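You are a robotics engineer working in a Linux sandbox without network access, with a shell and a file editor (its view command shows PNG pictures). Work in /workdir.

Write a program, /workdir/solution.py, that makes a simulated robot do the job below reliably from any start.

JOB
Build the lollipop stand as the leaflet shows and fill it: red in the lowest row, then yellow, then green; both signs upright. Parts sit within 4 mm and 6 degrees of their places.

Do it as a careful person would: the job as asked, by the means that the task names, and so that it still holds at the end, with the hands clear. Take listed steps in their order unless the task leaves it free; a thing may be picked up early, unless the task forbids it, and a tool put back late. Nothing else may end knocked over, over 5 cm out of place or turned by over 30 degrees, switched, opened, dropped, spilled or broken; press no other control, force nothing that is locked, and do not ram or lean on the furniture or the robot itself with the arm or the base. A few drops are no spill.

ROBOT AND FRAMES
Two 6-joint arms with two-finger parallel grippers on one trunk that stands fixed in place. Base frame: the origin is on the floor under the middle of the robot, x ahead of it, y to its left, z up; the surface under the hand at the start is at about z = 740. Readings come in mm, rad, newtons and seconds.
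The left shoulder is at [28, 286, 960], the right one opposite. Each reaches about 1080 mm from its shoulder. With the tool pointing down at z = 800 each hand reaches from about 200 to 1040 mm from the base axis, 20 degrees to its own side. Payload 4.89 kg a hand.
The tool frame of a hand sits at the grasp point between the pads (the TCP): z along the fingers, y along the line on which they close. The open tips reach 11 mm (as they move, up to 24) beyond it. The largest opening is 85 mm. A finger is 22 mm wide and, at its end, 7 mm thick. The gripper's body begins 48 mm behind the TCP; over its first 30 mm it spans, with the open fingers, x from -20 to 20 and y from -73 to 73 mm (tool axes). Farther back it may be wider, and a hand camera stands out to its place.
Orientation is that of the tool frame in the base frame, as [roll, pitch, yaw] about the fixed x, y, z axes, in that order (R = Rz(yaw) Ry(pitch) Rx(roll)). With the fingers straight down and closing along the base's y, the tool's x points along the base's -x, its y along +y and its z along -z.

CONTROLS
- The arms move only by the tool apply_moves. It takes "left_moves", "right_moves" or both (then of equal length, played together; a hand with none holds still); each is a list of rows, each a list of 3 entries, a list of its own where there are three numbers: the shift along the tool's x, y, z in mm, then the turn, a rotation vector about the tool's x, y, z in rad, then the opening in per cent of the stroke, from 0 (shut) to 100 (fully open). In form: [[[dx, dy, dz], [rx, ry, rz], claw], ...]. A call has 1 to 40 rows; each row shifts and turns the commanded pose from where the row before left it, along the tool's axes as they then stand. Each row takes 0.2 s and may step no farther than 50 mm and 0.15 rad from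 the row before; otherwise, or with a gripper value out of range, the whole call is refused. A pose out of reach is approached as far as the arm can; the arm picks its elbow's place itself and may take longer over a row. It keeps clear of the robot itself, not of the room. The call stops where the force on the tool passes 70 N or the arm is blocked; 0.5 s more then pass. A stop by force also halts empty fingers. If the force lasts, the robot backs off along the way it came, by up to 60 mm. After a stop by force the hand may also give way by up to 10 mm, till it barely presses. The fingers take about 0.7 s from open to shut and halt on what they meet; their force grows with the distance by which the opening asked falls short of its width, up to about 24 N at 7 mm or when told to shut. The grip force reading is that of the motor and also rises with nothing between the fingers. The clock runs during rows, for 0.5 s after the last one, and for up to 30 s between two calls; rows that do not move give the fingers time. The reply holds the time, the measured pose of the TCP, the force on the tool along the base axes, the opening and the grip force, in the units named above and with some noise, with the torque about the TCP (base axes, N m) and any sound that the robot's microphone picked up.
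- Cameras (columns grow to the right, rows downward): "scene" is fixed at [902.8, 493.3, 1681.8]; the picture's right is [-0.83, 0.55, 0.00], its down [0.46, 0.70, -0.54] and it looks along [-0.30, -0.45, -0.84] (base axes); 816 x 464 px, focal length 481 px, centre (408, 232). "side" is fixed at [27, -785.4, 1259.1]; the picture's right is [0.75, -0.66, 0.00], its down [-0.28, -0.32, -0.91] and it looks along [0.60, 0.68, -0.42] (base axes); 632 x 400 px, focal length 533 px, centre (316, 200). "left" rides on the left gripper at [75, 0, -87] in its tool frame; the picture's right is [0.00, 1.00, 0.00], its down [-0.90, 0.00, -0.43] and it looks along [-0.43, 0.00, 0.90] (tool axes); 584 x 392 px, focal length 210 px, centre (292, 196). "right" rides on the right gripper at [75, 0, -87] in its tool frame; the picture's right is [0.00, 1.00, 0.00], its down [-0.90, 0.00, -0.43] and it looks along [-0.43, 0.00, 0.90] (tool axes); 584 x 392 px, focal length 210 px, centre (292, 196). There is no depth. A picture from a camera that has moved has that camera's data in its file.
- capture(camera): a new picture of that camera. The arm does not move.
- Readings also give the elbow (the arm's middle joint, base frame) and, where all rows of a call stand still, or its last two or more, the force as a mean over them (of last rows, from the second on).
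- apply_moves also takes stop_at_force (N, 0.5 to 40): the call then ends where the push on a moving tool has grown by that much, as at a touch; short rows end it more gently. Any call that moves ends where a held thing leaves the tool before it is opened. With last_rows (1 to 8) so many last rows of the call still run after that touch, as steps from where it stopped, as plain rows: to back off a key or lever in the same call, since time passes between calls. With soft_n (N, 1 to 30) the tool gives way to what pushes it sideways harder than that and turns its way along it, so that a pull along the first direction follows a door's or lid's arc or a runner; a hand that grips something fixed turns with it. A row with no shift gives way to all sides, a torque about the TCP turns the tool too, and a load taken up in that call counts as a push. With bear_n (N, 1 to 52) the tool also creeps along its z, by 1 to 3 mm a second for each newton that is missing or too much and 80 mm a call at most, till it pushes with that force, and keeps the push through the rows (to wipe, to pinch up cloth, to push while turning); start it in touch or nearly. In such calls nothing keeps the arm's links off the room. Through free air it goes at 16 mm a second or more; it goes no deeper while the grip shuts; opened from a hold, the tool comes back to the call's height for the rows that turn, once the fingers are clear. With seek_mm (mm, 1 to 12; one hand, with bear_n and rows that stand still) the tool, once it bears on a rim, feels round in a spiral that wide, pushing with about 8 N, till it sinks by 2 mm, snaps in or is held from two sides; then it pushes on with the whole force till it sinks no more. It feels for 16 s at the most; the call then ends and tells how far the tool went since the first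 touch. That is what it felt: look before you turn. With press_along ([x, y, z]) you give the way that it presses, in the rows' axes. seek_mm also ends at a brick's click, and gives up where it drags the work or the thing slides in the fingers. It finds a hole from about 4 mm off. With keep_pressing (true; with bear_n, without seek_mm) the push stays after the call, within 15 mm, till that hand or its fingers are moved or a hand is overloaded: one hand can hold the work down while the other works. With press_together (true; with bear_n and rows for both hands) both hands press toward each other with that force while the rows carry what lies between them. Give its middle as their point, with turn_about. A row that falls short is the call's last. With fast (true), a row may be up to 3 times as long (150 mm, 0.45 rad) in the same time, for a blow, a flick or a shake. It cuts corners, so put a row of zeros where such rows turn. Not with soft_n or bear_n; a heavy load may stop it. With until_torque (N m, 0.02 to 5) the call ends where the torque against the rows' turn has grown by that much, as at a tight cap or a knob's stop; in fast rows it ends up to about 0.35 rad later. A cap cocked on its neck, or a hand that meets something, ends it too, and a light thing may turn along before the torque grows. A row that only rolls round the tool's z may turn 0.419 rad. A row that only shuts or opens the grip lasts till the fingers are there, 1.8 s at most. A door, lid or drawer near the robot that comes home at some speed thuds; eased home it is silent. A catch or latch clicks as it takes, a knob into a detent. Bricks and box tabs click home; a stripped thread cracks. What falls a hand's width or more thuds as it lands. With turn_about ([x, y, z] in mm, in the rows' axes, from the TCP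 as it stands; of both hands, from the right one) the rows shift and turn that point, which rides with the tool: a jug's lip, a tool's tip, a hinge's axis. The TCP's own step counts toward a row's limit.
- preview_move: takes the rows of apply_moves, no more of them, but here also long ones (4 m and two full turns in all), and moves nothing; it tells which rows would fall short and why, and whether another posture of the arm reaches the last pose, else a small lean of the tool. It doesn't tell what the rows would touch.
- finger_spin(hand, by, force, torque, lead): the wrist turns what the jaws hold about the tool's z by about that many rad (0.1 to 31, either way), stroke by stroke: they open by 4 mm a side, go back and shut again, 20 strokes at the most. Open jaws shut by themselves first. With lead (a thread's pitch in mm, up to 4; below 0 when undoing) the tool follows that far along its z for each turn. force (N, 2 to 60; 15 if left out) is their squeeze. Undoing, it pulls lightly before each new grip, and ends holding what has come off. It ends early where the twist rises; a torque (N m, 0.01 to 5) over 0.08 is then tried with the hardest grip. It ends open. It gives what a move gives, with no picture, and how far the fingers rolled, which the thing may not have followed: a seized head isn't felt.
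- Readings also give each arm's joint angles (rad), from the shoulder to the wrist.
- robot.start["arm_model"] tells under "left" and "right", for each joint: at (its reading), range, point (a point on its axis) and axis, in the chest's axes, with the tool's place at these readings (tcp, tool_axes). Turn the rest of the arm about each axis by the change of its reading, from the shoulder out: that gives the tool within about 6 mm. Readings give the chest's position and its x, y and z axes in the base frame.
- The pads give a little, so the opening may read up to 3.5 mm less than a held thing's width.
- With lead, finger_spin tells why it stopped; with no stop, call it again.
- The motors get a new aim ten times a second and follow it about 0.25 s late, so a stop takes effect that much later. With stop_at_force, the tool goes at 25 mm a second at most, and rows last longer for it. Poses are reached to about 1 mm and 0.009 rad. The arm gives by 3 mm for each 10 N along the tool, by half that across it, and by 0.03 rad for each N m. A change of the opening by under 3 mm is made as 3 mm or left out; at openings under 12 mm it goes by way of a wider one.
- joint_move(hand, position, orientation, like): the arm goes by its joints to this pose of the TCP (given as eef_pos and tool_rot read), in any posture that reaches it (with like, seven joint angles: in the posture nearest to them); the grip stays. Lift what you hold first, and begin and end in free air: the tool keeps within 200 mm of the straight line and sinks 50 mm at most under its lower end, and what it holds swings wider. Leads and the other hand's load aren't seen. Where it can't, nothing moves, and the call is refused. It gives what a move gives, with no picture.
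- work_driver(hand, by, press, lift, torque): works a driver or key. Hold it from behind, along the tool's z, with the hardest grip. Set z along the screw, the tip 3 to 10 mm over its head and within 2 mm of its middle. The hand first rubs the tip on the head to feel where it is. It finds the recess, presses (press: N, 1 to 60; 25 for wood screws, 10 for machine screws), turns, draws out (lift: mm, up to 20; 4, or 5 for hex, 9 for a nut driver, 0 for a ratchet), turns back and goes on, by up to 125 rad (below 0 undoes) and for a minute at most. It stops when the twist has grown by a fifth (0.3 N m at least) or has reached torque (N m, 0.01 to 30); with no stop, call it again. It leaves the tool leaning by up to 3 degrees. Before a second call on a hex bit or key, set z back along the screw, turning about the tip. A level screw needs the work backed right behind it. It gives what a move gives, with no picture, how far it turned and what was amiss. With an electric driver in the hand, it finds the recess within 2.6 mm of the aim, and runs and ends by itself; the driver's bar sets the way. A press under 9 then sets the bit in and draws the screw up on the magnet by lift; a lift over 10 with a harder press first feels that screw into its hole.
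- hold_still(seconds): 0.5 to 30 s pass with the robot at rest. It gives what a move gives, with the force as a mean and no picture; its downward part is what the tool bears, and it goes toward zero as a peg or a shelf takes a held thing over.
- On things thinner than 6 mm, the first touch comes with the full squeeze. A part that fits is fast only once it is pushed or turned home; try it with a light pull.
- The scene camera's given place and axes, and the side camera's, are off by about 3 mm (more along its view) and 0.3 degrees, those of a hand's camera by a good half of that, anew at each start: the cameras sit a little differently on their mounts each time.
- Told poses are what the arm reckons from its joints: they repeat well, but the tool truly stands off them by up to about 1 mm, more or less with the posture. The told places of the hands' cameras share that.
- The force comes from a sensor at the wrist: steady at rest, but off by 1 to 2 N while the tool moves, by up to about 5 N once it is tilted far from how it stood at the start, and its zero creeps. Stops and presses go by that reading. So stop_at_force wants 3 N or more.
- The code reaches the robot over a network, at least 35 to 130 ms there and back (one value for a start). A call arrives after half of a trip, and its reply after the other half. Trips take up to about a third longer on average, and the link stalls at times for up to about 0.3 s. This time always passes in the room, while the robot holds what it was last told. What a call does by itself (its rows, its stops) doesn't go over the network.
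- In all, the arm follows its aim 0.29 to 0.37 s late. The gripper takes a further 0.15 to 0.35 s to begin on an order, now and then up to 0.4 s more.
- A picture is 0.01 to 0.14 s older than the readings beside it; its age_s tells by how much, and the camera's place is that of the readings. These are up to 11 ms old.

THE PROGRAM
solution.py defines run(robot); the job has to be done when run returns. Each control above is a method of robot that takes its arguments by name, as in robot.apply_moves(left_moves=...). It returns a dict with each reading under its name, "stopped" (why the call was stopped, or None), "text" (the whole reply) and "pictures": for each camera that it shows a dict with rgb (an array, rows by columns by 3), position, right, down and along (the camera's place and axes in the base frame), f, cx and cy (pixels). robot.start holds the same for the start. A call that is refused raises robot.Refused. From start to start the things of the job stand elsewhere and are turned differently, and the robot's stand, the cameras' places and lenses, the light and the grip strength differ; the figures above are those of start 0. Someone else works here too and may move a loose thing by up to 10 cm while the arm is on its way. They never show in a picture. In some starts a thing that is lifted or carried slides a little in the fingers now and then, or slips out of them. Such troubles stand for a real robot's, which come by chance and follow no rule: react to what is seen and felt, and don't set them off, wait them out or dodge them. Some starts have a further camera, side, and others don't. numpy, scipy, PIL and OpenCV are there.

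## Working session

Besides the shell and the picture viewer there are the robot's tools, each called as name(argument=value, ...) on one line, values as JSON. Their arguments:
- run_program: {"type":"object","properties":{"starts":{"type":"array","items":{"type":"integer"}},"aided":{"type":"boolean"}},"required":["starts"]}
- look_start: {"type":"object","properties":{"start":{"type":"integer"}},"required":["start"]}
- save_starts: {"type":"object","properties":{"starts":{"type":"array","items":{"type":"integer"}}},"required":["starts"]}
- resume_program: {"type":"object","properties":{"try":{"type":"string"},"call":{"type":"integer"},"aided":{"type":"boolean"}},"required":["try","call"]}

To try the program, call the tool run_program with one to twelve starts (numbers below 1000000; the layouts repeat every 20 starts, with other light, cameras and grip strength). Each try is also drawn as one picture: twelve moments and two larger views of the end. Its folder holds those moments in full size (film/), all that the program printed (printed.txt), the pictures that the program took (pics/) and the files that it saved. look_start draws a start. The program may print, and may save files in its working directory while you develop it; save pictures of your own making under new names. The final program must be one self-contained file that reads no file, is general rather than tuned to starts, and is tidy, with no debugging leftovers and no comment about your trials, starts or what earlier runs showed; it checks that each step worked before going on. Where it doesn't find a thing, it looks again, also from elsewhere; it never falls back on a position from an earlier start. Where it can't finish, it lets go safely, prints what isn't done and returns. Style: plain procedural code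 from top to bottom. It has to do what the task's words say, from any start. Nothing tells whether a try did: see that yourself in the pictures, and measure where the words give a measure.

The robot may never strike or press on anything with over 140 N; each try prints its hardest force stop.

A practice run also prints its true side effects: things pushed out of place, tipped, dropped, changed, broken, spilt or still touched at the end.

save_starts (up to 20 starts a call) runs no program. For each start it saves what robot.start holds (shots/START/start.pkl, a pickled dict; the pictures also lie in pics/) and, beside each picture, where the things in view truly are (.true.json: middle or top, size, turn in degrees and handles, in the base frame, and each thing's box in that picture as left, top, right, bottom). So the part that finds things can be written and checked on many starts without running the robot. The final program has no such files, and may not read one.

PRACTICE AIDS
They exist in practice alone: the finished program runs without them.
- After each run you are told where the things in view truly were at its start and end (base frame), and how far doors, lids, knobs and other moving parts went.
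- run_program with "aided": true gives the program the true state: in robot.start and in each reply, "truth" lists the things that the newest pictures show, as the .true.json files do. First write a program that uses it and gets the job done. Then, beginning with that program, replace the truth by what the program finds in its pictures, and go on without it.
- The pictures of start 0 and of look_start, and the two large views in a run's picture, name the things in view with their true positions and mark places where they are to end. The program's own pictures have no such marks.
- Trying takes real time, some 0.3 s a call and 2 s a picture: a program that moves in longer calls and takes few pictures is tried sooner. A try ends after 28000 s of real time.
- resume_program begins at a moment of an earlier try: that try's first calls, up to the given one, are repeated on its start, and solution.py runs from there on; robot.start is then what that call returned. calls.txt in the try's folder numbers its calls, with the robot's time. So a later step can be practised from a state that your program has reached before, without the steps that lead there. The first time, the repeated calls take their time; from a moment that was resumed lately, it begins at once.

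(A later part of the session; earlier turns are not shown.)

```bash
cd /workdir && cat p3.py
```

```text
# ---------------------------------------------------------------- pictures

def ramp(value, low, high):
    return np.clip((value - low) / (high - low), 0, 1)


def project(view, points):
    """Pixel places and depths of points."""
    local = (np.asarray(points, float) - view["at"][:3, 3]) @ view["at"][:3, :3]
    depth = local[..., 2]
    return local[..., :2] * (view["f"] / np.maximum(depth, 4.0))[..., None] + view["centre"], depth


def ray(view, pixel):
    return unit(view["at"][:3, :3] @ np.append((pixel - view["centre"]) / view["f"], 1.0))


def sample(image, pixels, outside=0.0):
    flat = np.asarray(pixels, np.float32).reshape(-1, 2)
    wide = np.resize(flat, (len(flat) // 1024 + 1, 1024, 2))
    values = cv2.remap(image, wide, None, cv2.INTER_LINEAR, borderValue=outside)
    return values.reshape((-1,) + image.shape[2:])[:len(flat)].reshape(np.shape(pixels)[:-1] + image.shape[2:])


def free_of(view, pieces, grow=2):
    """A mask that is 1 where none of the convex pieces is in the picture."""
    mask = np.ones(view["rgb"].shape[:2], np.uint8)
    for piece in pieces:
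        pixels, depth = project(view, piece)
        if depth.max() > 4:
            cv2.fillConvexPoly(mask, cv2.convexHull(np.round(pixels).astype(np.int32)), 0)
    return cv2.erode(mask, np.ones((2 * grow + 1,) * 2, np.uint8)).astype(np.float32)


def table_tint(views):
    """The colour of the grey table as a camera shows it."""
    spots = np.array(list(itertools.product(range(350, 760, 10), range(-450, 460, 10), [TABLE])))
    colours = np.vstack([sample(v["rgb"], project(v, spots)[0])[sample(v["open"], project(v, spots)[0]) > 0.99] for v in views])
    colours = colours[(colours.max(1) < 245) & (colours.min(1) > 60)]
    tint = np.median(colours / colours.mean(1, keepdims=True), axis=0)
    return tint.astype(np.float32)


def channel(view, name):
    """A colour measure of a picture: 'is ...' is a share from 0 to 1, the others are plain differences."""
    if name not in view["channels"]:
        r, g, b = cv2.split(view["rgb"])
        top = np.maximum(np.maximum(r, g), b) + 20
        measures = {
            "red": lambda: r - np.maximum(g, b),
            "yellow": lambda: np.minimum(r, g) - b - 0.5 * np.maximum(r - g, 0),
            "green": lambda: g - np.maximum(r, b),
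            "blue": lambda: b - r,
            "pink": lambda: np.minimum(r, b) - g + 0.3 * (r - g),
            "wood": lambda: r - b,
            "light": lambda: (r + g + b) / 3,
            "dark": lambda: -(r + g + b) / 3,
            "white": lambda: np.minimum(np.minimum(r, g), b),
            "thin": lambda: cv2.morphologyEx(channel(view, "white"), cv2.MORPH_TOPHAT, np.ones((9, 9), np.uint8)),
            "shade": lambda: -np.log((r + g + b) / 3 + 10),
            "is red": lambda: ramp(channel(view, "red") / top, 0.2, 0.55),
            "is yellow": lambda: ramp(channel(view, "yellow") / top, 0.12, 0.42),
            "is green": lambda: ramp(channel(view, "green") / top, 0.05, 0.35),
            "is blue": lambda: ramp(channel(view, "blue") / top, 0.25, 0.45),
            "is pink": lambda: ramp((np.minimum(r, b) - g) / top, 0.05, 0.14),
            "is wood": lambda: ramp(channel(view, "wood") / top, 0.15, 0.3) * ramp((g - b) / top, 0.04, 0.12) * ramp((r - g) / top, 0.02, 0.08),
            "is ring": lambda: ramp(channel(view, "blue") / top, 0.0, 0.3),
        }
        view["channels"][name] = measures[name]().astype(np.float32)
    return view["channels"][name]


# ---------------------------------------------------------------- coarse search over the table

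WORK_AREA = (220, 1100, -760, 640)


def plan_map(views, name, z, area, cell):
    """A channel as it lies on the level z, averaged over the pictures that show the spot; and their count."""
    x, y = np.meshgrid(np.arange(area[0], area[1], cell), np.arange(area[2], area[3], cell), indexing="ij")
    points = np.stack([x, y, np.full(x.shape, z)], -1)
    total, count = np.zeros(x.shape, np.float32), np.zeros(x.shape, np.float32)
    for view in views:
        pixels, depth = project(view, points)
        seen = (sample(view["open"], pixels) > 0.99) & (depth > 30)
        total += seen * sample(channel(view, name), pixels)
        count += seen
    return total / np.maximum(count, 1), count


def search(views, probes, yaws, area=WORK_AREA, cell=3.0, count=1, spacing=40.0):
    """The best places of a pattern lying on the table, as (score, frame).

    A probe is (channel, height, points, reference points or None, cap); it adds the channel's mean at the
    points, less that at the reference points, up to the cap.
    """
    rim = int(240 / cell)
    maps = {}
    for name, z, *_ in probes:
        if (name, z) not in maps:
            values, seen = plan_map(views, name, TABLE + z, area, cell)
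            maps[name, z] = np.pad(np.where(seen > 0, values, np.nan), rim, constant_values=np.nan)
    rows, columns = values.shape

    def mean_at(image, points, yaw):
        steps = np.round(np.asarray(points) @ turn("z", yaw)[:2, :2].T / cell).astype(int) + rim
        return sum(image[i:i + rows, j:j + columns] for i, j in steps) / len(steps)

    best, best_yaw = np.full((rows, columns), -9.0, np.float32), np.zeros((rows, columns))
    for yaw in yaws:
        score = 0
        for name, z, points, reference, cap in probes:
            value = mean_at(maps[name, z], points, yaw)
            if reference is not None:
                value = value - mean_at(maps[name, z], reference, yaw)
            score = score + np.nan_to_num(np.clip(value / cap, -1, 1)) / len(probes)
        best_yaw[score > best] = yaw
        best = np.maximum(best, score)
    best, found = best + 0.2 * (cv2.blur(best, (3, 3)) - best), []
    for _ in range(count):
        i, j = np.unravel_index(np.argmax(best), best.shape)
        found.append((float(best[i, j]), lying(area[0] + i * cell, area[2] + j * cell, best_yaw[i, j])))
        cv2.circle(best, (int(j), int(i)), int(spacing / cell), -9, -1)
    return found


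def rim_probes(name, half_x, half_y, z, cap, depth=6):
    """Probes that compare the inside of a rectangle with its outside, all along its rim."""
    probes = []
    for side in (-1, 1):
        for share in (-0.8, -0.27, 0.27, 0.8):
            probes.append((name, z, [(side * (half_x - depth), share * half_y)], [(side * (half_x + depth), share * half_y)], cap))
            probes.append((name, z, [(share * half_x, side * (half_y - depth))], [(share * half_x, side * (half_y + depth))], cap))
    return probes


def base_probes():
    probes = rim_probes("shade", 94, 122, 18, 0.4)
    for x, y in itertools.product((-45, 0, 45), (-1, 1)):
        probes.append(("shade", 18, [(x, 100 * y)], [(x, 88 * y), (x, 112 * y)], 0.3))
    return probes


def rail_probes():
    probes = []
    for x in HOLES:
        probes.append(("is ring", 25, [(x - 3, 0), (x + 3, 0), (x, -3), (x, 3)], [(x - 15, 0), (x + 15, 0)], 0.4))
        probes.append(("shade", 25, [(x, 0)], [(x - 15, 0), (x + 15, 0)], 0.3))
    for x in (-100, 100):
        probes.append(("light", 25, [(x, -5), (x, 5)], [(x, -19), (x, 19)], 60))
    return probes


def rack_probes(names):
    marks = {"cheek": ("is blue", ((25, (-62, -20, 20, 62)), (65, (-62, -25)), (140, (-62,)))),
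             "plate": ("is yellow", ((34, (-34, 0, 34)),)),
             "sign": ("is pink", ((88, (-100, -50, 0, 50, 100)), (22, (-110, 110))))}
    probes = rim_probes("is wood", 63, 134, 18, 1.0, 9)[::3]
    for name in names:
        colour, levels = marks[kind_of(name)]
        for z, spots in levels:
            probes += [(colour, z + 6, carry(IN_RACK[name], [(x, 0, 0)])[:, :2], None, 1.0) for x in spots]
    return probes


# ---------------------------------------------------------------- fitting outlines and dots

def outline_samples(view, pieces):
    """Points on the outline of a union of convex pieces, with the outward direction in the picture."""
    hulls, points, normals = [], [], []
    for piece in pieces:
        pixels = project(view, piece)[0]
        order = cv2.convexHull(pixels.astype(np.float32), returnPoints=False)[:, 0]
        a, b = pixels[order], pixels[np.roll(order, -1)]
        outward = unit((b - a)[:, ::-1] * [1, -1] + 1e-9)
        hulls.append((a, outward))
        for k, (i, j) in enumerate(zip(order, np.roll(order, -1))):
            length = np.linalg.norm(b[k] - a[k])
            n = int(min(length, 4 + length / 4, 50)) * (length > 2.5)
            share = np.linspace(1.2, length - 1.2, n)[:, None] / (length + 1e-9)
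            points.append(piece[i] + share * (piece[j] - piece[i]))
            normals.append(np.tile(outward[k], (n, 1)))
    points, normals = np.vstack(points), np.vstack(normals)
    pixels, depth = project(view, points)
    keep = depth > 25
    for a, outward in hulls:
        keep &= (((pixels + 0.4 * normals)[:, None] - a) * outward).sum(-1).max(1) > 0
    return points[keep], normals[keep]


def find_edges(image, mask, pixels, normals, reach, least):
    """Where the image falls off along each normal: the places, and flags for 'in sight' and 'found'."""
    steps = np.arange(-reach - 1.5, reach + 1.6, 0.5)
    lines = pixels[:, None] + steps[:, None] * normals[:, None]
    along = normals[:, None, ::-1] * [1, -1]
    profile = sum(sample(image, lines + k * along) for k in (-0.8, 0, 0.8)) / 3
    clear = sample(mask, lines) > 0.99
    fall = np.where(clear[:, :-4] & clear[:, 4:], profile[:, :-4] - profile[:, 4:], 0)
    middle = steps[2:-2]
    peak = np.argmax((fall * (1 - 0.4 * np.abs(middle) / reach))[:, 1:-1], axis=1) + 1
    low, top, high = (fall[np.arange(len(peak)), peak + k] for k in (-1, 0, 1))
    offset = middle[peak] + np.clip(0.25 * (low - high) / np.minimum(low - 2 * top + high, -1e-6), -0.5, 0.5)
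    in_sight = clear[:, np.abs(steps) <= 2.5].all(1)
    return pixels + offset[:, None] * normals, in_sight, in_sight & (top > least) & (top >= np.maximum(low, high))


def fit_outline(views, pieces, T, name, spread, hidden=(), reaches=(8, 4, 2.5), least=10.0, camera=np.zeros(6)):
    """Moves a shape so that its outline meets the edges in the pictures.

    spread and camera say how far each of the six freedoms of the shape and of the camera may be off.
    Returns the shape's frame, the share of its visible outline that was met, and the camera's correction.
    """
    spread = np.concatenate([spread, camera])
    free = np.flatnonzero(spread)
    masks = [view["open"] * free_of(view, hidden) for view in views]

    def state(x):
        twelve = np.zeros(12)
        twelve[free] = x[:-1] * spread[free]
        correction = nudge(twelve[6:])
        return T @ nudge(twelve[:6]), [dict(view, at=view["at"] @ correction) for view in views], correction

    def misses(x):
        now, seen_by, _ = state(x)
        across = [((project(seen_by[k], carry(now, p))[0] - e) * n).sum(1) for k, p, n, e in matches]
        return np.concatenate([np.concatenate(across) + 0.15 * x[-1], x])

    x = np.zeros(len(free) + 1)
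    for reach in reaches:
        (now, seen_by, _), matches, total = state(x), [], 0
        for k, view in enumerate(seen_by):
            points, normals = outline_samples(view, [carry(now, piece) for piece in pieces])
            if len(points):
                edges, in_sight, found = find_edges(channel(view, name), masks[k], project(view, points)[0], normals, reach, least)
                matches.append((k, carry(inverse(now), points[found]), normals[found], edges[found]))
                total += in_sight.sum()
        if sum(len(match[1]) for match in matches) < 8:
            return T, 0.0, np.eye(4)
        x = least_squares(misses, x, loss="cauchy", f_scale=reach / 5, max_nfev=20).x
    if DEBUG: LAST["fit"] = misses(x)[:-len(x)], x
    return state(x)[0], float((np.abs(misses(x)[:-len(x)]) < 1.0).sum() / total), state(x)[2]


def find_dot(view, name, centre, radius, reach, mask):
    """The pixel at the middle of a level round mark near a point, or None."""
    grid = np.arange(-radius - reach - 3, radius + reach + 3.1, 0.5)
    x, y = np.meshgrid(grid, grid, indexing="ij")
    pixels = project(view, centre + np.stack([x, y, 0 * x], -1))[0]
    patch, clear = sample(channel(view, name), pixels), sample(mask, pixels) > 0.99
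    n = int(2 * radius + 5)
    distance = np.hypot(*np.mgrid[-n:n + 1, -n:n + 1]) / 2
    mark = np.clip(radius + 0.5 - distance, 0, 1)
    if name == "blue":
        mark *= np.clip(distance - 0.6 * radius + 0.5, 0, 1)
    match = cv2.matchTemplate(patch, cv2.GaussianBlur(mark, (0, 0), 1.5).astype(np.float32), cv2.TM_CCOEFF_NORMED)
    i, j = np.unravel_index(np.argmax(match), match.shape)
    inside = 0 < i < len(match) - 1 and 0 < j < len(match) - 1
    if not inside or match[i, j] < 0.6 or not clear[i + 3:i + 2 * n - 2, j + 3:j + 2 * n - 2].all():
        return None
    fine = [0.25 * (a - c) / min(a - 2 * b + c, -1e-6) for a, b, c in (match[i - 1:i + 2, j], match[i, j - 1:j + 2])]
    return project(view, centre + [grid[i + n] + fine[0], grid[j + n] + fine[1], 0])[0]


def fit_dots(views, dots, T, name, radius, spread, hidden=(), reach=7.0):
    """Moves a frame so that its dots meet the marks in the pictures; returns it and how many were met."""
    spread = np.asarray(spread, float)
    matches = []
    for view in views:
        mask = view["open"] * free_of(view, hidden, 1)
        for dot in dots:
            pixel = find_dot(view, name, carry(T, dot), radius, reach, mask)
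            if pixel is not None:
                matches.append((view, dot, pixel))
    if not matches:
        return T, 0

    def misses(x):
        now = T @ nudge(x * spread)
        return np.concatenate([project(view, carry(now, dot))[0] - pixel for view, dot, pixel in matches] + [0.3 * x])

    x = least_squares(misses, np.zeros(6), loss="soft_l1", f_scale=0.5, max_nfev=30).x
    return T @ nudge(x * spread), int((np.linalg.norm(misses(x)[:-6].reshape(-1, 2), axis=1) < 1.5).sum())


# ---------------------------------------------------------------- finding lollipops

def find_balls(views, colour, area=WORK_AREA, cell=2.5):
    """Middles of what may be balls of a colour, the likeliest first."""
    distance = np.hypot(*np.mgrid[-9:10, -9:10]) * cell
    inside, around = distance < 11, (distance > 16) & (distance < 22)
    heights, scores = (13, 27, 41, 60, 80), []
    for z in heights:
        share = plan_map(views, "is " + colour, TABLE + z, area, cell)[0]
        scores.append(cv2.filter2D(share, -1, inside / inside.sum() - 0.8 * around / around.sum()) - 0.001 * z)
    best, level, found = np.max(scores, 0), np.argmax(scores, 0), []
    while best.max() > 0.2 and len(found) < 12:
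        i, j = np.unravel_index(np.argmax(best), best.shape)
        found.append(np.array([area[0] + i * cell, area[2] + j * cell, TABLE + heights[level[i, j]]]))
        cv2.circle(best, (int(j), int(i)), int(21 / cell), 0, -1)
    return found


def stick_scores(views, colour, centre, directions):
    """How much the pictures look like a wrapper and a stick leaving a ball in each direction."""
    points = centre + directions[:, None] * np.array([17, 21, 30, 36, 42, 48, 54, 60, 66, 69, 77, 81])[:, None]
    total, count = 0, 0.01
    for view in views:
        pixels, depth = project(view, points)
        seen = (sample(view["open"], pixels) > 0.99) & (depth > 30)
        white = np.minimum(sample(channel(view, "thin"), pixels) / 50, 1)
        value = np.hstack([sample(channel(view, "is " + colour), pixels[:, :2]), white[:, 2:10], -0.5 * white[:, 10:]])
        total, count = total + seen * value, count + seen
    return (total / count).sum(1) / 10


def drawn_lollipop(view, pixels, T, blur):
    """How much of each pixel the coloured wrapper and the stick of a lollipop cover."""
    camera = inverse(T) @ view["at"]
    eye, rays = camera[:3, 3], unit(np.c_[(pixels - view["centre"]) / view["f"], np.ones(len(pixels))] @ camera[:3, :3].T)
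    softness = blur * np.linalg.norm(eye) / view["f"]

    def inside(margin):
        return 0.5 + 0.5 * np.tanh(margin / softness)

    misses = [np.linalg.norm(np.cross(rays, eye - UP * z), axis=1) for z, _ in WRAPPER]
    wrapper = inside(np.max([radius - miss for miss, (_, radius) in zip(misses, WRAPPER)], axis=0))
    hit = eye[2] - rays[:, 2] * (rays @ eye + np.sqrt(np.maximum(BALL ** 2 - misses[0] ** 2, 0)))
    band = (inside(2.2 - hit) - inside(-2.2 - hit)) * inside(BALL + 1 - misses[0])
    nearest = eye - rays * (rays[:, :2] @ eye[:2] / (rays[:, :2] ** 2).sum(1))[:, None]
    aside = np.linalg.norm(nearest[:, :2], axis=1)
    stick = (inside(STICK_RADIUS - aside) - inside(-STICK_RADIUS - aside)) * inside(STICK - nearest[:, 2]) * inside(nearest[:, 2] - 25)
    return wrapper * (1 - band), stick


def fit_lollipop(views, colour, T, spread, tip_height=None):
    """Moves a lollipop until its drawing is like the pictures; returns it and the likeness of wrapper and stick."""
    spread, x, likeness = np.array([*spread, 0.0]), np.zeros(6), [0.0, 0.0]

    def moved(x):
        return shift(*(x * spread)[:3]) @ T @ nudge([0, 0, 0, *(x * spread)[3:]])

    def compared(x):
        for view, pixels, part, seen in patches:
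            drawn = drawn_lollipop(view, pixels, moved(x), blur)[part]
            gain = max(drawn @ seen / (drawn @ drawn + 1e-6), 0.5)
            yield part, drawn, seen / gain

    def misses(x):
        resting = [] if tip_height is None else [0.5 * (carry(moved(x), UP * STICK)[2] - tip_height)]
        return np.concatenate([drawn - seen for _, drawn, seen in compared(x)] + [0.3 * x, resting])

    for blur, margin in ((1.6, 5.0), (1.1, 3.0)):
        patches = []
        for view in views:
            for part, name, scale, piece in ((0, "is " + colour, 1, box(-13, 13, -13, 13, -13, 22)), (1, "thin", 60, box(-2, 2, -2, 2, 30, STICK + 2))):
                corners, depth = project(view, carry(moved(x), piece + np.sign(piece - piece.mean(0)) * margin))
                if depth.min() > 30:
                    area = np.zeros(view["open"].shape, np.uint8)
                    cv2.fillConvexPoly(area, cv2.convexHull(np.round(corners).astype(np.int32)), 1)
                    rows, columns = np.nonzero(area * view["open"])
                    pixels = np.c_[columns, rows].astype(float)
                    if len(rows) > 40 and drawn_lollipop(view, pixels, moved(x), blur)[part].sum() > 15:
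                        patches.append((view, pixels, part, channel(view, name)[rows, columns] / scale))
        if not any(patch[2] == 0 for patch in patches):
            return T, 0.0, 0.0
        x = least_squares(misses, x, loss="soft_l1", f_scale=0.3, max_nfev=12).x
    for part in (0, 1):
        pairs = [np.stack([drawn, seen]) for p, drawn, seen in compared(x) if p == part]
        likeness[part] = float(np.nan_to_num(np.corrcoef(np.hstack(pairs) + 1e-6)[0, 1])) if pairs else 0.0
    return moved(x), *likeness


def spot_lollipop(views, colour, centre):
    """The frame of the lollipop whose ball is near a point, with the likeness of its wrapper and stick."""
    T = shift(*centre)
    for spread in ([4, 4, 6, 10, 10], [2, 2, 3, 5, 5]):
        tip_heights = T[2, 3] + STICK * DIRECTIONS[:, 2] - TABLE
        directions, tip_heights = DIRECTIONS[tip_heights > -2], tip_heights[tip_heights > -2]
        scores = stick_scores(views, colour, T[:3, 3], directions) + 0.08 * (np.abs(tip_heights - STICK_RADIUS) < 2)
        T, *likeness = fit_lollipop(views, colour, pointing(T[:3, 3], directions[np.argmax(scores)]), spread)
    if T[2, 3] < TABLE + BALL + 4 and carry(T, UP * STICK)[2] < TABLE + 7:
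        return fit_lollipop(views, colour, pointing([*T[:2, 3], TABLE + BALL], T[:3, 2]), [2, 2, 0, 3, 3], TABLE + STICK_RADIUS)
    return T, *likeness
```

```bash
cd /workdir && cat off.py t4.py && cat exp_asm.py
```

```text
# offline helpers
import json,glob,sys,time
DEBUG=True; LAST={}
for f in ('p1.py','p2.py','p3.py'): exec(open('/workdir/'+f).read())
MOUNT=frame((75.6,0,-87.5),np.array([[0,1,0],[-0.9035,0,-0.4286],[-0.4286,0,0.9035]]).T)
def loadv(f,gap=85.2):
    p=json.load(open(f.replace('.png','.json')))
    u,_,w=np.linalg.svd(np.array([p['right'],p['down'],p['along']]).T)
    v=dict(rgb=cv2.imread(f)[:,:,::-1].astype(np.float32),at=frame(p['position'],u@w),f=p['f'],centre=np.array([p['cx'],p['cy']])-0.5,channels={},file=f)
    v['tool']=v['at']@inverse(MOUNT)
    v['open']=free_of(v,[carry(v['tool'],q) for q in hand_outline(gap)],4)
    return v
def survey(s):
    D=glob.glob(f'/workdir/runs/00[56]_start{s}/pics')[0]; V={}
    for h in ('left','right'):
        V[h]=[loadv(f) for f in sorted(glob.glob(D+f'/*{h}.png'))[1:]]
        t=table_tint(V[h])
        for v in V[h]: v['rgb']=v['rgb']/t
    return V
def truth(s): return json.load(open(f'/workdir/shots/{s}/pics/000_scene.true.json'))['things']
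def wrap(a,m=360): return (a+m/2)%m-m/2
def show(v,pieces=(),pts=(),sc=1):
    im=np.clip(v['rgb']*(0.6+0.4*v['open'][...,None]),0,255).astype(np.uint8)[:,:,::-1].copy()
    im=cv2.resize(im,None,fx=sc,fy=sc,interpolation=cv2.INTER_CUBIC)
    for P in pieces:
        q,n=outline_samples(v,P)
        for a in project(v,q)[0]: cv2.circle(im,tuple(int(k) for k in (a+.5)*sc),0,(255,0,255),1)
    for p in pts: cv2.circle(im,tuple(int(k) for k in np.clip((project(v,p)[0]+.5)*sc,-9999,9999)),1,(255,255,0),-1)
    return im

np.set_printoptions(precision=1,suppress=True,linewidth=200)
def six(T): return np.concatenate([T[:3,3],Rotation.from_matrix(T[:3,:3]).as_rotvec(degrees=True)])
def loadrun(D):
    m=json.load(open(D+'/meta.json')); F=[f for f in sorted(glob.glob(D+'/pics/*.png')) if not f.split('/')[-1].startswith('000')]
    assert len(F)==len(m),(len(F),len(m))
    V=[]
    for f,x in zip(F,m):
        v=loadv(f,x['gap']); v.update({k:(np.array(a) if k in('T','G','pose') else a) for k,a in x.items()}); V.append(v)
    for h in('left','right'):
        t=table_tint([v for v in V if v['side']==h and v['tag']=='cal'])
        for v in V:
            if v['side']==h: v['rgb']=v['rgb']/t
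    return V

import pickle,os
def loadcal(D):
    V=loadrun(D); b=[t for t in V[0]['truth'] if t['name']=='stand base'][0]; B0=lying(*b['centre'][:2],b['yaw']+90); Bs={}
    f=D+'/cal.pkl'
    cal=pickle.load(open(f,'rb')) if os.path.exists(f) else {}
    for h in('left','right'):
        C=[v for v in V if v['side']==h and v['tag']=='cal']
        if h not in cal: cal[h]=fit_outline(C,SHAPES['base'],B0,'dark',[20,20,0,0,0,5],camera=[1.2,1.2,2,.15,.15,.15])
        Bs[h],q,M=cal[h]
        for v in V:
            if v['side']==h:
                v['at']=v['at']@M; v['tool']=v['pose']; v['open']=free_of(v,[carry(v['tool'],q) for q in hand_outline(v['gap'])],2)
    pickle.dump(cal,open(f,'wb'))
    return V,Bs
from off import *
def leaflet_probes():
    probes=[("shade",0,[(-7,y)],[(7,y)],0.15) for y in range(-180,181,60)]
    for z in (10,40):
        for side in (-1,1): probes.append(("shade",z,[(z*0.577,side*220)],[(z*0.577,side*203)],0.15))
    return probes
out={}
for s in range(int(sys.argv[1]),int(sys.argv[2])):
    V=survey(s); tr=truth(s); t0=time.time()
    b=tr[0]; B0=lying(*b['centre'][:2],b['yaw']+90)
    for h in V:
        B,q,M=fit_outline(V[h],SHAPES['base'],B0,'dark',[.5,.5,0,0,0,.3],camera=[1.2,1.2,2,.15,.15,.15])
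        for v in V[h]: v['at']=v['at']@M
    A=V['left']+V['right']
    (sc,K),(sc2,_)=search(A,rim_probes('is wood',75,95,28,1,9),range(0,180,4),cell=4,count=2,spacing=100)
    K,n=fit_dots(A,BLOCK_HOLES,K,'shade',2.5,[20,20,0,0,0,5],reach=10)
    (sc,L),(sc2,_)=search(A,leaflet_probes(),range(-9,10,3),cell=4,count=2,spacing=30)
    o=f"{s} leaf {sc:.2f}/{sc2:.2f} {L[:2,3]-K[:2,3]} {heading(L[:,0]):.0f}"
    out[s]=dict(base=B0,block=K,leaflet=L,pops=[])
    for c,n in(('red','strawberry'),('yellow','lemon'),('green','x')):
        o+='\n   '+c[0]+':'
        for p in find_balls(A,c):
            if p[0]>L[0,3]+5: continue
            T,a,b=spot_lollipop(A,c,p)
            if a<0.45: o+=' -'; continue
            out[s]['pops'].append((c,T,a,b))
            o+=f" ({a:.2f} {b:.2f}"
            t=[t for t in tr if t['name'].startswith(n)]
            if t:
                m=carry(T,[0,0,29]); t=min(t,key=lambda t:np.linalg.norm(m-t['centre'])); d=np.linalg.norm(m-t['centre'])
                o+=f" e{d:.0f}"+(f",{wrap(heading(T[:,2])-90-t['yaw']):.0f}" if d<30 else '')
            if T[2,3]>753: o+=f" z{T[2,3]:.0f}"
            if a>0 and abs(T[2,2]+.156)>.03: o+=f" dip{np.degrees(np.arcsin(-T[2,2])):.0f}"
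            o+=')'
    print(o,f't{time.time()-t0:.0f}')
pickle.dump(out,open(f'v/world{sys.argv[1]}.pkl','wb'))

import json, os
def run(robot):
    global DEBUG
    for side in ("left","right"): hands[side]={"opening":85.0}
    note(robot.start)
    for h in hands.values(): h["aim"]=h["pose"]
    tr=robot.start['truth']
    tr=tr['things'] if isinstance(tr,dict) else tr
    def by(tr,n): return [t for t in tr if t['name']==n]
    b=by(tr,'stand base')[0]
    B=lying(*b['centre'][:2],b['yaw']+90)
    sg=by(tr,'pink sign')[0]
    K=lying(*sg['centre'][:2],sg['yaw']+90)@shift(-45)
    W={n:K@T for n,T in IN_RACK.items()}
    for i,t in enumerate(by(tr,'white rail')): W[f'rail {i}']=lying(*t['centre'][:2],t['yaw'])
    meta=[]; events=[]
    def snap(side,tag,**k):
        r=robot.capture(camera=side); t=r['truth']; t=t['things'] if isinstance(t,dict) else t
        meta.append(dict(side=side,tag=tag,pose=hands[side]['pose'].tolist(),gap=hands[side]['gap'],truth=[{a:x[a] for a in('name','centre','yaw','tilt')} for x in t],**{a:np.asarray(v).tolist() for a,v in k.items()}))
        json.dump(meta,open('meta.json','w'))
        return t
    def obs(skip=None):
        return boxed([box(0,1200,-800,800,700,740)])+sum([boxed(pieces_of(n,T)) for n,T in W.items() if n!=skip],[])+boxed(pieces_of('base',B))+boxed(pieces_of('rack',K))
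    def go(side,goal,skip=None,load=(),opening=None):
        w=route(side,hands[side]['pose'],goal,opening or hands[side]['gap'],obs(skip),load)
        if w is None: raise Setback('no route')
        r=drive(robot,side,w,opening)
        if r: raise Setback(r)
    for s,m in (('left',1),('right',-1)):
        go(s,shift(400,m*600,1100)@turn('z',180)@DOWN)
    for s,m in (('right',-1),('left',1)):
        for a in (-125,-45,45,125):
            az=heading(B[:3,3]-SHOULDER*MIRROR[s])+180+a
            go(s,raised(s,lying(B[0,3],B[1,3],az,930)@shift(-40)@DOWN,930)); snap(s,'cal')
        if s=='right': go(s,shift(400,m*600,1100)@turn('z',180)@DOWN)
    s='left'
    names={'cheek':'stepped cheek','plate':'price plate','rail':'white rail','sign':'pink sign'}
    mid={'cheek':80,'plate':21,'rail':12.5,'sign':47.5}
    def inhand(name,G,t,tag):
        E=hands[s]['pose']@inverse(G)@shift(z=mid[kind_of(name)])
        c=by(t,names[kind_of(name)])
        if not c: return
        x=min(c,key=lambda x:np.linalg.norm(x['centre']-E[:3,3]))
        d=carry(inverse(E),x['centre'])
        events.append(f"{name} {tag}{np.round(d).astype(int)}t{x['tilt']}")
    def do(name,seats,points,hover,depth,op):
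        LOG('==',name)
        T=W[name]; best=None
        for tilt in (0,15,-15,30,-30):
          for p,flip in points:
            for seat in seats:
                G=shift(*p)@turn('z',flip)@turn('y',tilt)@DOWN@shift(z=-14)
                c=clearance(s,[shift(z=z)@X@G for X in (T,seat) for z in (0,30,70,110)],op,obs(name)).min()
                if c>2 and best is None: best=(G,seat,tilt)
        if best is None: events.append(name+' noplan'); return
        G,seat,tilt=best
        try:
            go(s,shift(z=110)@T@G,opening=85); snap(s,'pre '+name,T=T,G=G)
            slide(robot,s,shift(z=40)@T@G,opening=op)
            if slide(robot,s,T@G,8,stop_at_force=8): raise Setback('hit on approach')
            if grip(robot,s,0)<2: raise Setback('empty')
            inhand(name,G,snap(s,'held '+name,T=T,G=G),'A')
            r=slide(robot,s,shift(z=30)@T@G,20)
            if r: raise Setback(r)
            load=boxed(pieces_of(name,inverse(G)))
            go(s,shift(z=depth+hover+20)@seat@G,name,load)
            slide(robot,s,shift(z=depth+hover)@seat@G); inhand(name,G,snap(s,'hover '+name,T=seat,G=G),'B')
            r=slide(robot,s,shift(z=-3)@seat@G,3,stop_at_force=6)
            events.append(f"z{(hands[s]['pose']@inverse(G))[2,3]-seat[2,3]:.0f}")
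            grip(robot,s,op)
            slide(robot,s,shift(z=40)@seat@G,20)
            slide(robot,s,shift(z=110)@seat@G,opening=85); snap(s,'post '+name,T=seat,G=G)
            W[name]=seat
        except Setback as e:
            events.append(f'{name} !! {str(e)[:60]} at {hands[s]["pose"][:3,3]}')
            grip(robot,s,40)
            slide(robot,s,raised(s,hands[s]['pose'],1000),opening=85); snap(s,'fail '+name); W.pop(name)
    do('cheek 1',[B@CHEEK_SEATS[0]],[((-22,0,74),0),((-22,0,74),180)],5,12,20)
    do('cheek 2',[B@CHEEK_SEATS[1]],[((-22,0,74),0),((-22,0,74),180)],5,12,20)
    do('plate',[B@PLATE_SEAT,B@PLATE_SEAT@turn('z',180)],[((0,0,30),0),((0,0,30),180)],5,12,20)
    for i in range(3):
        if f'rail {i}' in W: do(f'rail {i}',[B@RAIL_SEATS[i],B@RAIL_SEATS[i]@turn('z',180)],[((0,0,15),0),((0,0,15),180)],5,12,40)
    do('sign',[B@SIGN_SEAT,B@SIGN_SEAT@turn('z',180)],[((30,0,76),0),((-30,0,76),180)],5,30,20)
    go(s,shift(400,600,1100)@turn('z',180)@DOWN)
    print(' | '.join(events))
```

View /workdir/start0/pics/000_scene.png

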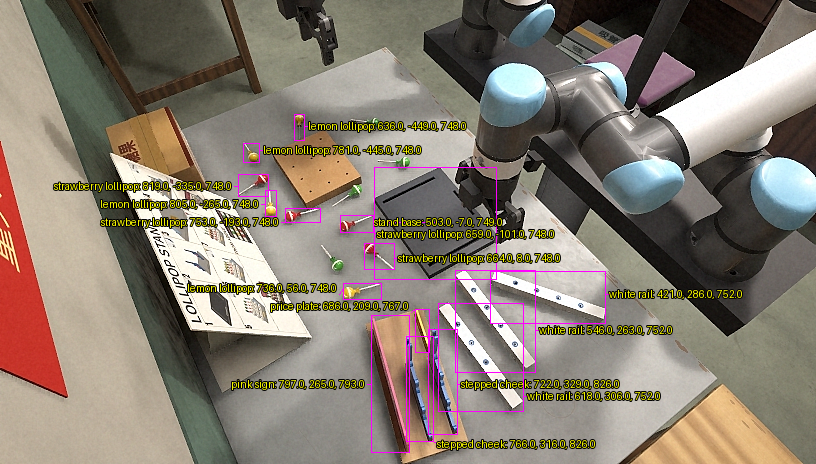

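```bash
cd /workdir && export OMP_NUM_THREADS=1 OPENBLAS_NUM_THREADS=1 && (python t4.py 6 13 > v/t4a.txt 2>&1 &) ; (OMP_NUM_THREADS=1 python t4.py 13 20 > v/t4b.txt 2>&1 &) ; cat t3.py; echo ------; cat t2.py; echo -----; cat exp.py | head -120
```

```text
from off import *
COL={'cheek':'blue','plate':'yellow','sign':'pink'}
names={'cheek':'stepped cheek','plate':'price plate','rail':'white rail','sign':'pink sign'}
mid={'cheek':80,'plate':21,'rail':12.5,'sign':47.5}
rng=np.random.default_rng(0)
for D in sorted(glob.glob('runs/01[13]_*'))[int(sys.argv[1]):int(sys.argv[2])]:
    V,Bs=loadcal(D); print(D); o=''
    for v in V:
        tag=v['tag'].split()
        if tag[0] not in('pre','held','hover') or tag[1]=='rail': continue
        k=tag[1]
        def err(T):
            E=T@shift(z=mid[k]); c=[t for t in v['truth'] if t['name']==names[k]]
            if not c: return ''
            x=min(c,key=lambda x:np.linalg.norm(x['centre']-E[:3,3])); return -carry(inverse(E),x['centre'])
        if tag[0]=='pre':
            if o: print(o)
            P=[np.maximum(p,[-999,-999,12]) for p in SHAPES[k]]
            T0=v['T']@nudge([*rng.normal(size=2)*2,0,0,0,rng.normal()])
            T,q,_=fit_outline([v],P,T0,COL[k],[4,4,0,1.5,0,2])
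            o=f"{v['tag'][4:]:8} q{q:.2f} {err(T)} r{six(inverse(v['T'])@T)[3:]}"
            Tp=T
        else:
            if tag[0]=='held': H=inverse(v['pose'])@Tp
            T0=v['pose']@inverse(v['G'])
            T,q,_=fit_outline([v],[carry(v['G'],p)@np.eye(3) for p in SHAPES[k]] if 0 else SHAPES[k],T0,COL[k],[2,1,10,0.3,1,0.3],reaches=(6,3,2))
            o+=f" | {tag[0]} q{q:.2f} {err(T)} {six(inverse(T0)@T)[[0,1,2,4]]}"
    print(o)
------
from off import *
FLAT=[20,20,0,0,0,5]
for s in range(20):
    V=survey(s); A=V['left']+V['right']; tr=truth(s); t0=time.time()
    (sc,B),(sc2,_)=search(A,base_probes(),range(0,180,3),count=2,spacing=15)
    t=tr[0]; print(f"{s} base {sc:.2f}/{sc2:.2f} {np.round(B[:2,3]-t['centre'][:2],1)} {wrap(heading(B[:,0])-90-t['yaw'],180):.1f}",end=' | ')
print()
for D in sorted(glob.glob('runs/01[13]_*')):
    V=loadrun(D); b=[t for t in V[0]['truth'] if t['name']=='stand base'][0]; B0=lying(*b['centre'][:2],b['yaw']+90)
    o=D[5:]
    for h in('left','right'):
        C=[v for v in V if v['side']==h and v['tag']=='cal']
        B,q,M=fit_outline(C,SHAPES['base'],B0,'dark',FLAT,camera=[1.2,1.2,2,.15,.15,.15])
        o+=f" | {h[0]} q{q:.2f} rms{np.median(np.abs(LAST['fit'][0])):.2f} b{LAST['fit'][1][-1]*.15:.2f} B{six(inverse(B0)@B)[[0,1,5]]} M{six(M)[:3]}{np.round(six(M)[3:]*10)}"
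    print(o)
print(six(inverse(V[0]['pose'])@V[0]['at']@inverse(MOUNT)))
-----

import json, os
def run(robot):
    global DEBUG
    for side in ("left","right"): hands[side]={"opening":85.0}
    note(robot.start)
    for h in hands.values(): h["aim"]=h["pose"]
    tr=robot.start['truth']
    tr=tr['things'] if isinstance(tr,dict) else tr
    def by(tr,n): return [t for t in tr if t['name']==n]
    b=by(tr,'stand base')[0]
    B=lying(*b['centre'][:2],b['yaw']+90)
    sg=by(tr,'pink sign')[0]
    K=lying(*sg['centre'][:2],sg['yaw']+90)@shift(-45)
    W={n:K@T for n,T in IN_RACK.items()}
    for i,t in enumerate(by(tr,'white rail')): W[f'rail {i}']=lying(*t['centre'][:2],t['yaw'])
    meta=[]; events=[]
    def snap(side,tag,**k):
        r=robot.capture(camera=side); t=r['truth']; t=t['things'] if isinstance(t,dict) else t
        meta.append(dict(side=side,tag=tag,pose=hands[side]['pose'].tolist(),gap=hands[side]['gap'],truth=[{a:x[a] for a in('name','centre','yaw','tilt')} for x in t],**{a:np.asarray(v).tolist() for a,v in k.items()}))
        json.dump(meta,open('meta.json','w'))
        return t
    def obs(skip=None):
        return boxed([box(0,1200,-800,800,700,740)])+sum([boxed(pieces_of(n,T)) for n,T in W.items() if n!=skip],[])+boxed(pieces_of('base',B))+boxed(pieces_of('rack',K))
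    def go(side,goal,skip=None,load=(),opening=None):
        w=route(side,hands[side]['pose'],goal,opening or hands[side]['gap'],obs(skip),load)
        if w is None: raise Setback('no route')
        r=drive(robot,side,w,opening)
        if r: raise Setback(r)
    for s,m in (('left',1),('right',-1)):
        go(s,shift(400,m*600,1100)@turn('z',180)@DOWN)
    for s,m in (('right',-1),('left',1)):
        for a in (-125,-45,45,125):
            az=heading(B[:3,3]-SHOULDER*MIRROR[s])+180+a
            go(s,raised(s,lying(B[0,3],B[1,3],az,930)@shift(-40)@DOWN,930)); snap(s,'cal')
        if s=='right': go(s,shift(400,m*600,1100)@turn('z',180)@DOWN)
    s='left'
    names={'cheek':'stepped cheek','plate':'price plate','rail':'white rail','sign':'pink sign'}
    mid={'cheek':80,'plate':21,'rail':12.5,'sign':47.5}
    def cur():
        t=LAST['r']['truth']; return t['things'] if isinstance(t,dict) else t
    def inhand(name,G,tag):
        E=hands[s]['pose']@inverse(G)@shift(z=mid[kind_of(name)])
        c=by(cur(),names[kind_of(name)])
        if not c: return
        x=min(c,key=lambda x:np.linalg.norm(x['centre']-E[:3,3]))
        d=carry(inverse(E),x['centre'])
        if np.abs(d).max()>2.5 or x['tilt']>1: events.append(f"{tag}{np.round(d).astype(int)}t{x['tilt']}")
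        return d
    def do(name,seats,points,hover,depth,op):
      for attempt in range(3):
        LOG('==',name); events.append('| '+name)
        T=W[name]; best=None
        for p,flip,tilt in points:
            for seat in seats:
                G=shift(*p)@turn('z',flip)@turn('y',tilt)@DOWN@shift(z=-14)
                c=clearance(s,[shift(z=z)@X@G for X in (T,seat) for z in (0,15,30,50,70,110)],op,obs(name)).min()
                if c>1.5 and best is None: best=(G,seat,(p,flip,tilt))
        if best is None: events.append('noplan'); return
        G,seat,how=best
        if 'cheek' in name: events.append(f'{how[0][2]},{how[1]},{how[2]}')
        try:
            go(s,shift(z=130)@T@G,opening=85); t=snap(s,'pre '+name,T=T,G=G)
            x=min(by(t,names[kind_of(name)]),key=lambda x:np.linalg.norm(x['centre'][:2]-T[:2,3]))
            if np.linalg.norm(x['centre'][:2]-T[:2,3])>6:
                events.append('moved'); W[name]=lying(*x['centre'][:2],x['yaw']+(180 if 'cheek' in name else 0),T[2,3]); continue
            slide(robot,s,shift(z=60)@T@G,opening=op)
            if slide(robot,s,T@G,8,stop_at_force=8): raise Setback('hit on approach')
            if grip(robot,s,0)<2: raise Setback('empty')
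            snap(s,'held '+name,T=T,G=G)
            r=slide(robot,s,shift(z=25)@T@G,8); inhand(name,G,'L')
            if r: raise Setback(r)
            load=boxed(pieces_of(name,inverse(G)))+boxed(pieces_of(name,inverse(G)@shift(z=-10)))
            go(s,shift(z=depth+hover+20)@seat@G,name,load); snap(s,'high '+name,T=seat,G=G); d=inhand(name,G,'C')
            if d[2]<-2.5: G=shift(z=-d[2])@G
            slide(robot,s,shift(z=depth+hover)@seat@G); snap(s,'hover '+name,T=seat,G=G); inhand(name,G,'H')
            r=slide(robot,s,shift(z=-3)@seat@G,3,stop_at_force=6)
            z=(hands[s]['pose']@inverse(G))[2,3]-seat[2,3]
            events.append(f"z{z:.0f}")
            if z>2.5:
                P=hands[s]['pose']
                drive(robot,s,[P]*3,bear_n=12,seek_mm=4,press_along=(-P[2,:3]).tolist())
                LOG(LAST['r']['text'][:600])
                events.append(f"seek{six(inverse(seat)@hands[s]['pose']@inverse(G))[:3].round().astype(int)}")
            P=hands[s]['pose']
            grip(robot,s,op)
            slide(robot,s,shift(z=60)@P,20)
            slide(robot,s,shift(z=130)@P,opening=85); snap(s,'post '+name,T=seat,G=G)
            W[name]=seat
            return
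        except Setback as e:
            events.append(f'!! {str(e)[:60]} at {hands[s]["pose"][:3,3]}')
            grip(robot,s,op)
            slide(robot,s,raised(s,hands[s]['pose'],1000)); grip(robot,s,85); snap(s,'fail '+name)
    CH=[((-21,0,z),f,t) for z in (54,58,62,66,70,74) for f,t in ((0,0),(0,15),(0,25),(180,0),(180,-15),(180,-25))]
    do('cheek 1',[B@CHEEK_SEATS[0]],CH,5,12,18)
    do('cheek 2',[B@CHEEK_SEATS[1]],CH,5,12,18)
    do('plate',[B@PLATE_SEAT,B@PLATE_SEAT@turn('z',180)],[((0,0,z),f,t) for z in (25,29) for t in (0,15,-15) for f in (0,180)],5,12,18)
    for i in range(3):
        do(f'rail {i}',[B@RAIL_SEATS[i],B@RAIL_SEATS[i]@turn('z',180)],[((0,0,z),f,t) for z in (12.5,15) for t in (0,15,-15) for f in (0,180)],5,12,40)
    do('sign',[B@SIGN_SEAT,B@SIGN_SEAT@turn('z',180)],[((0,0,z),f,t) for z in (48,60) for t in (0,15,-15) for f in (0,180)],5,30,18)
    go(s,shift(400,600,1100)@turn('z',180)@DOWN)
    print(' '.join(events))
```

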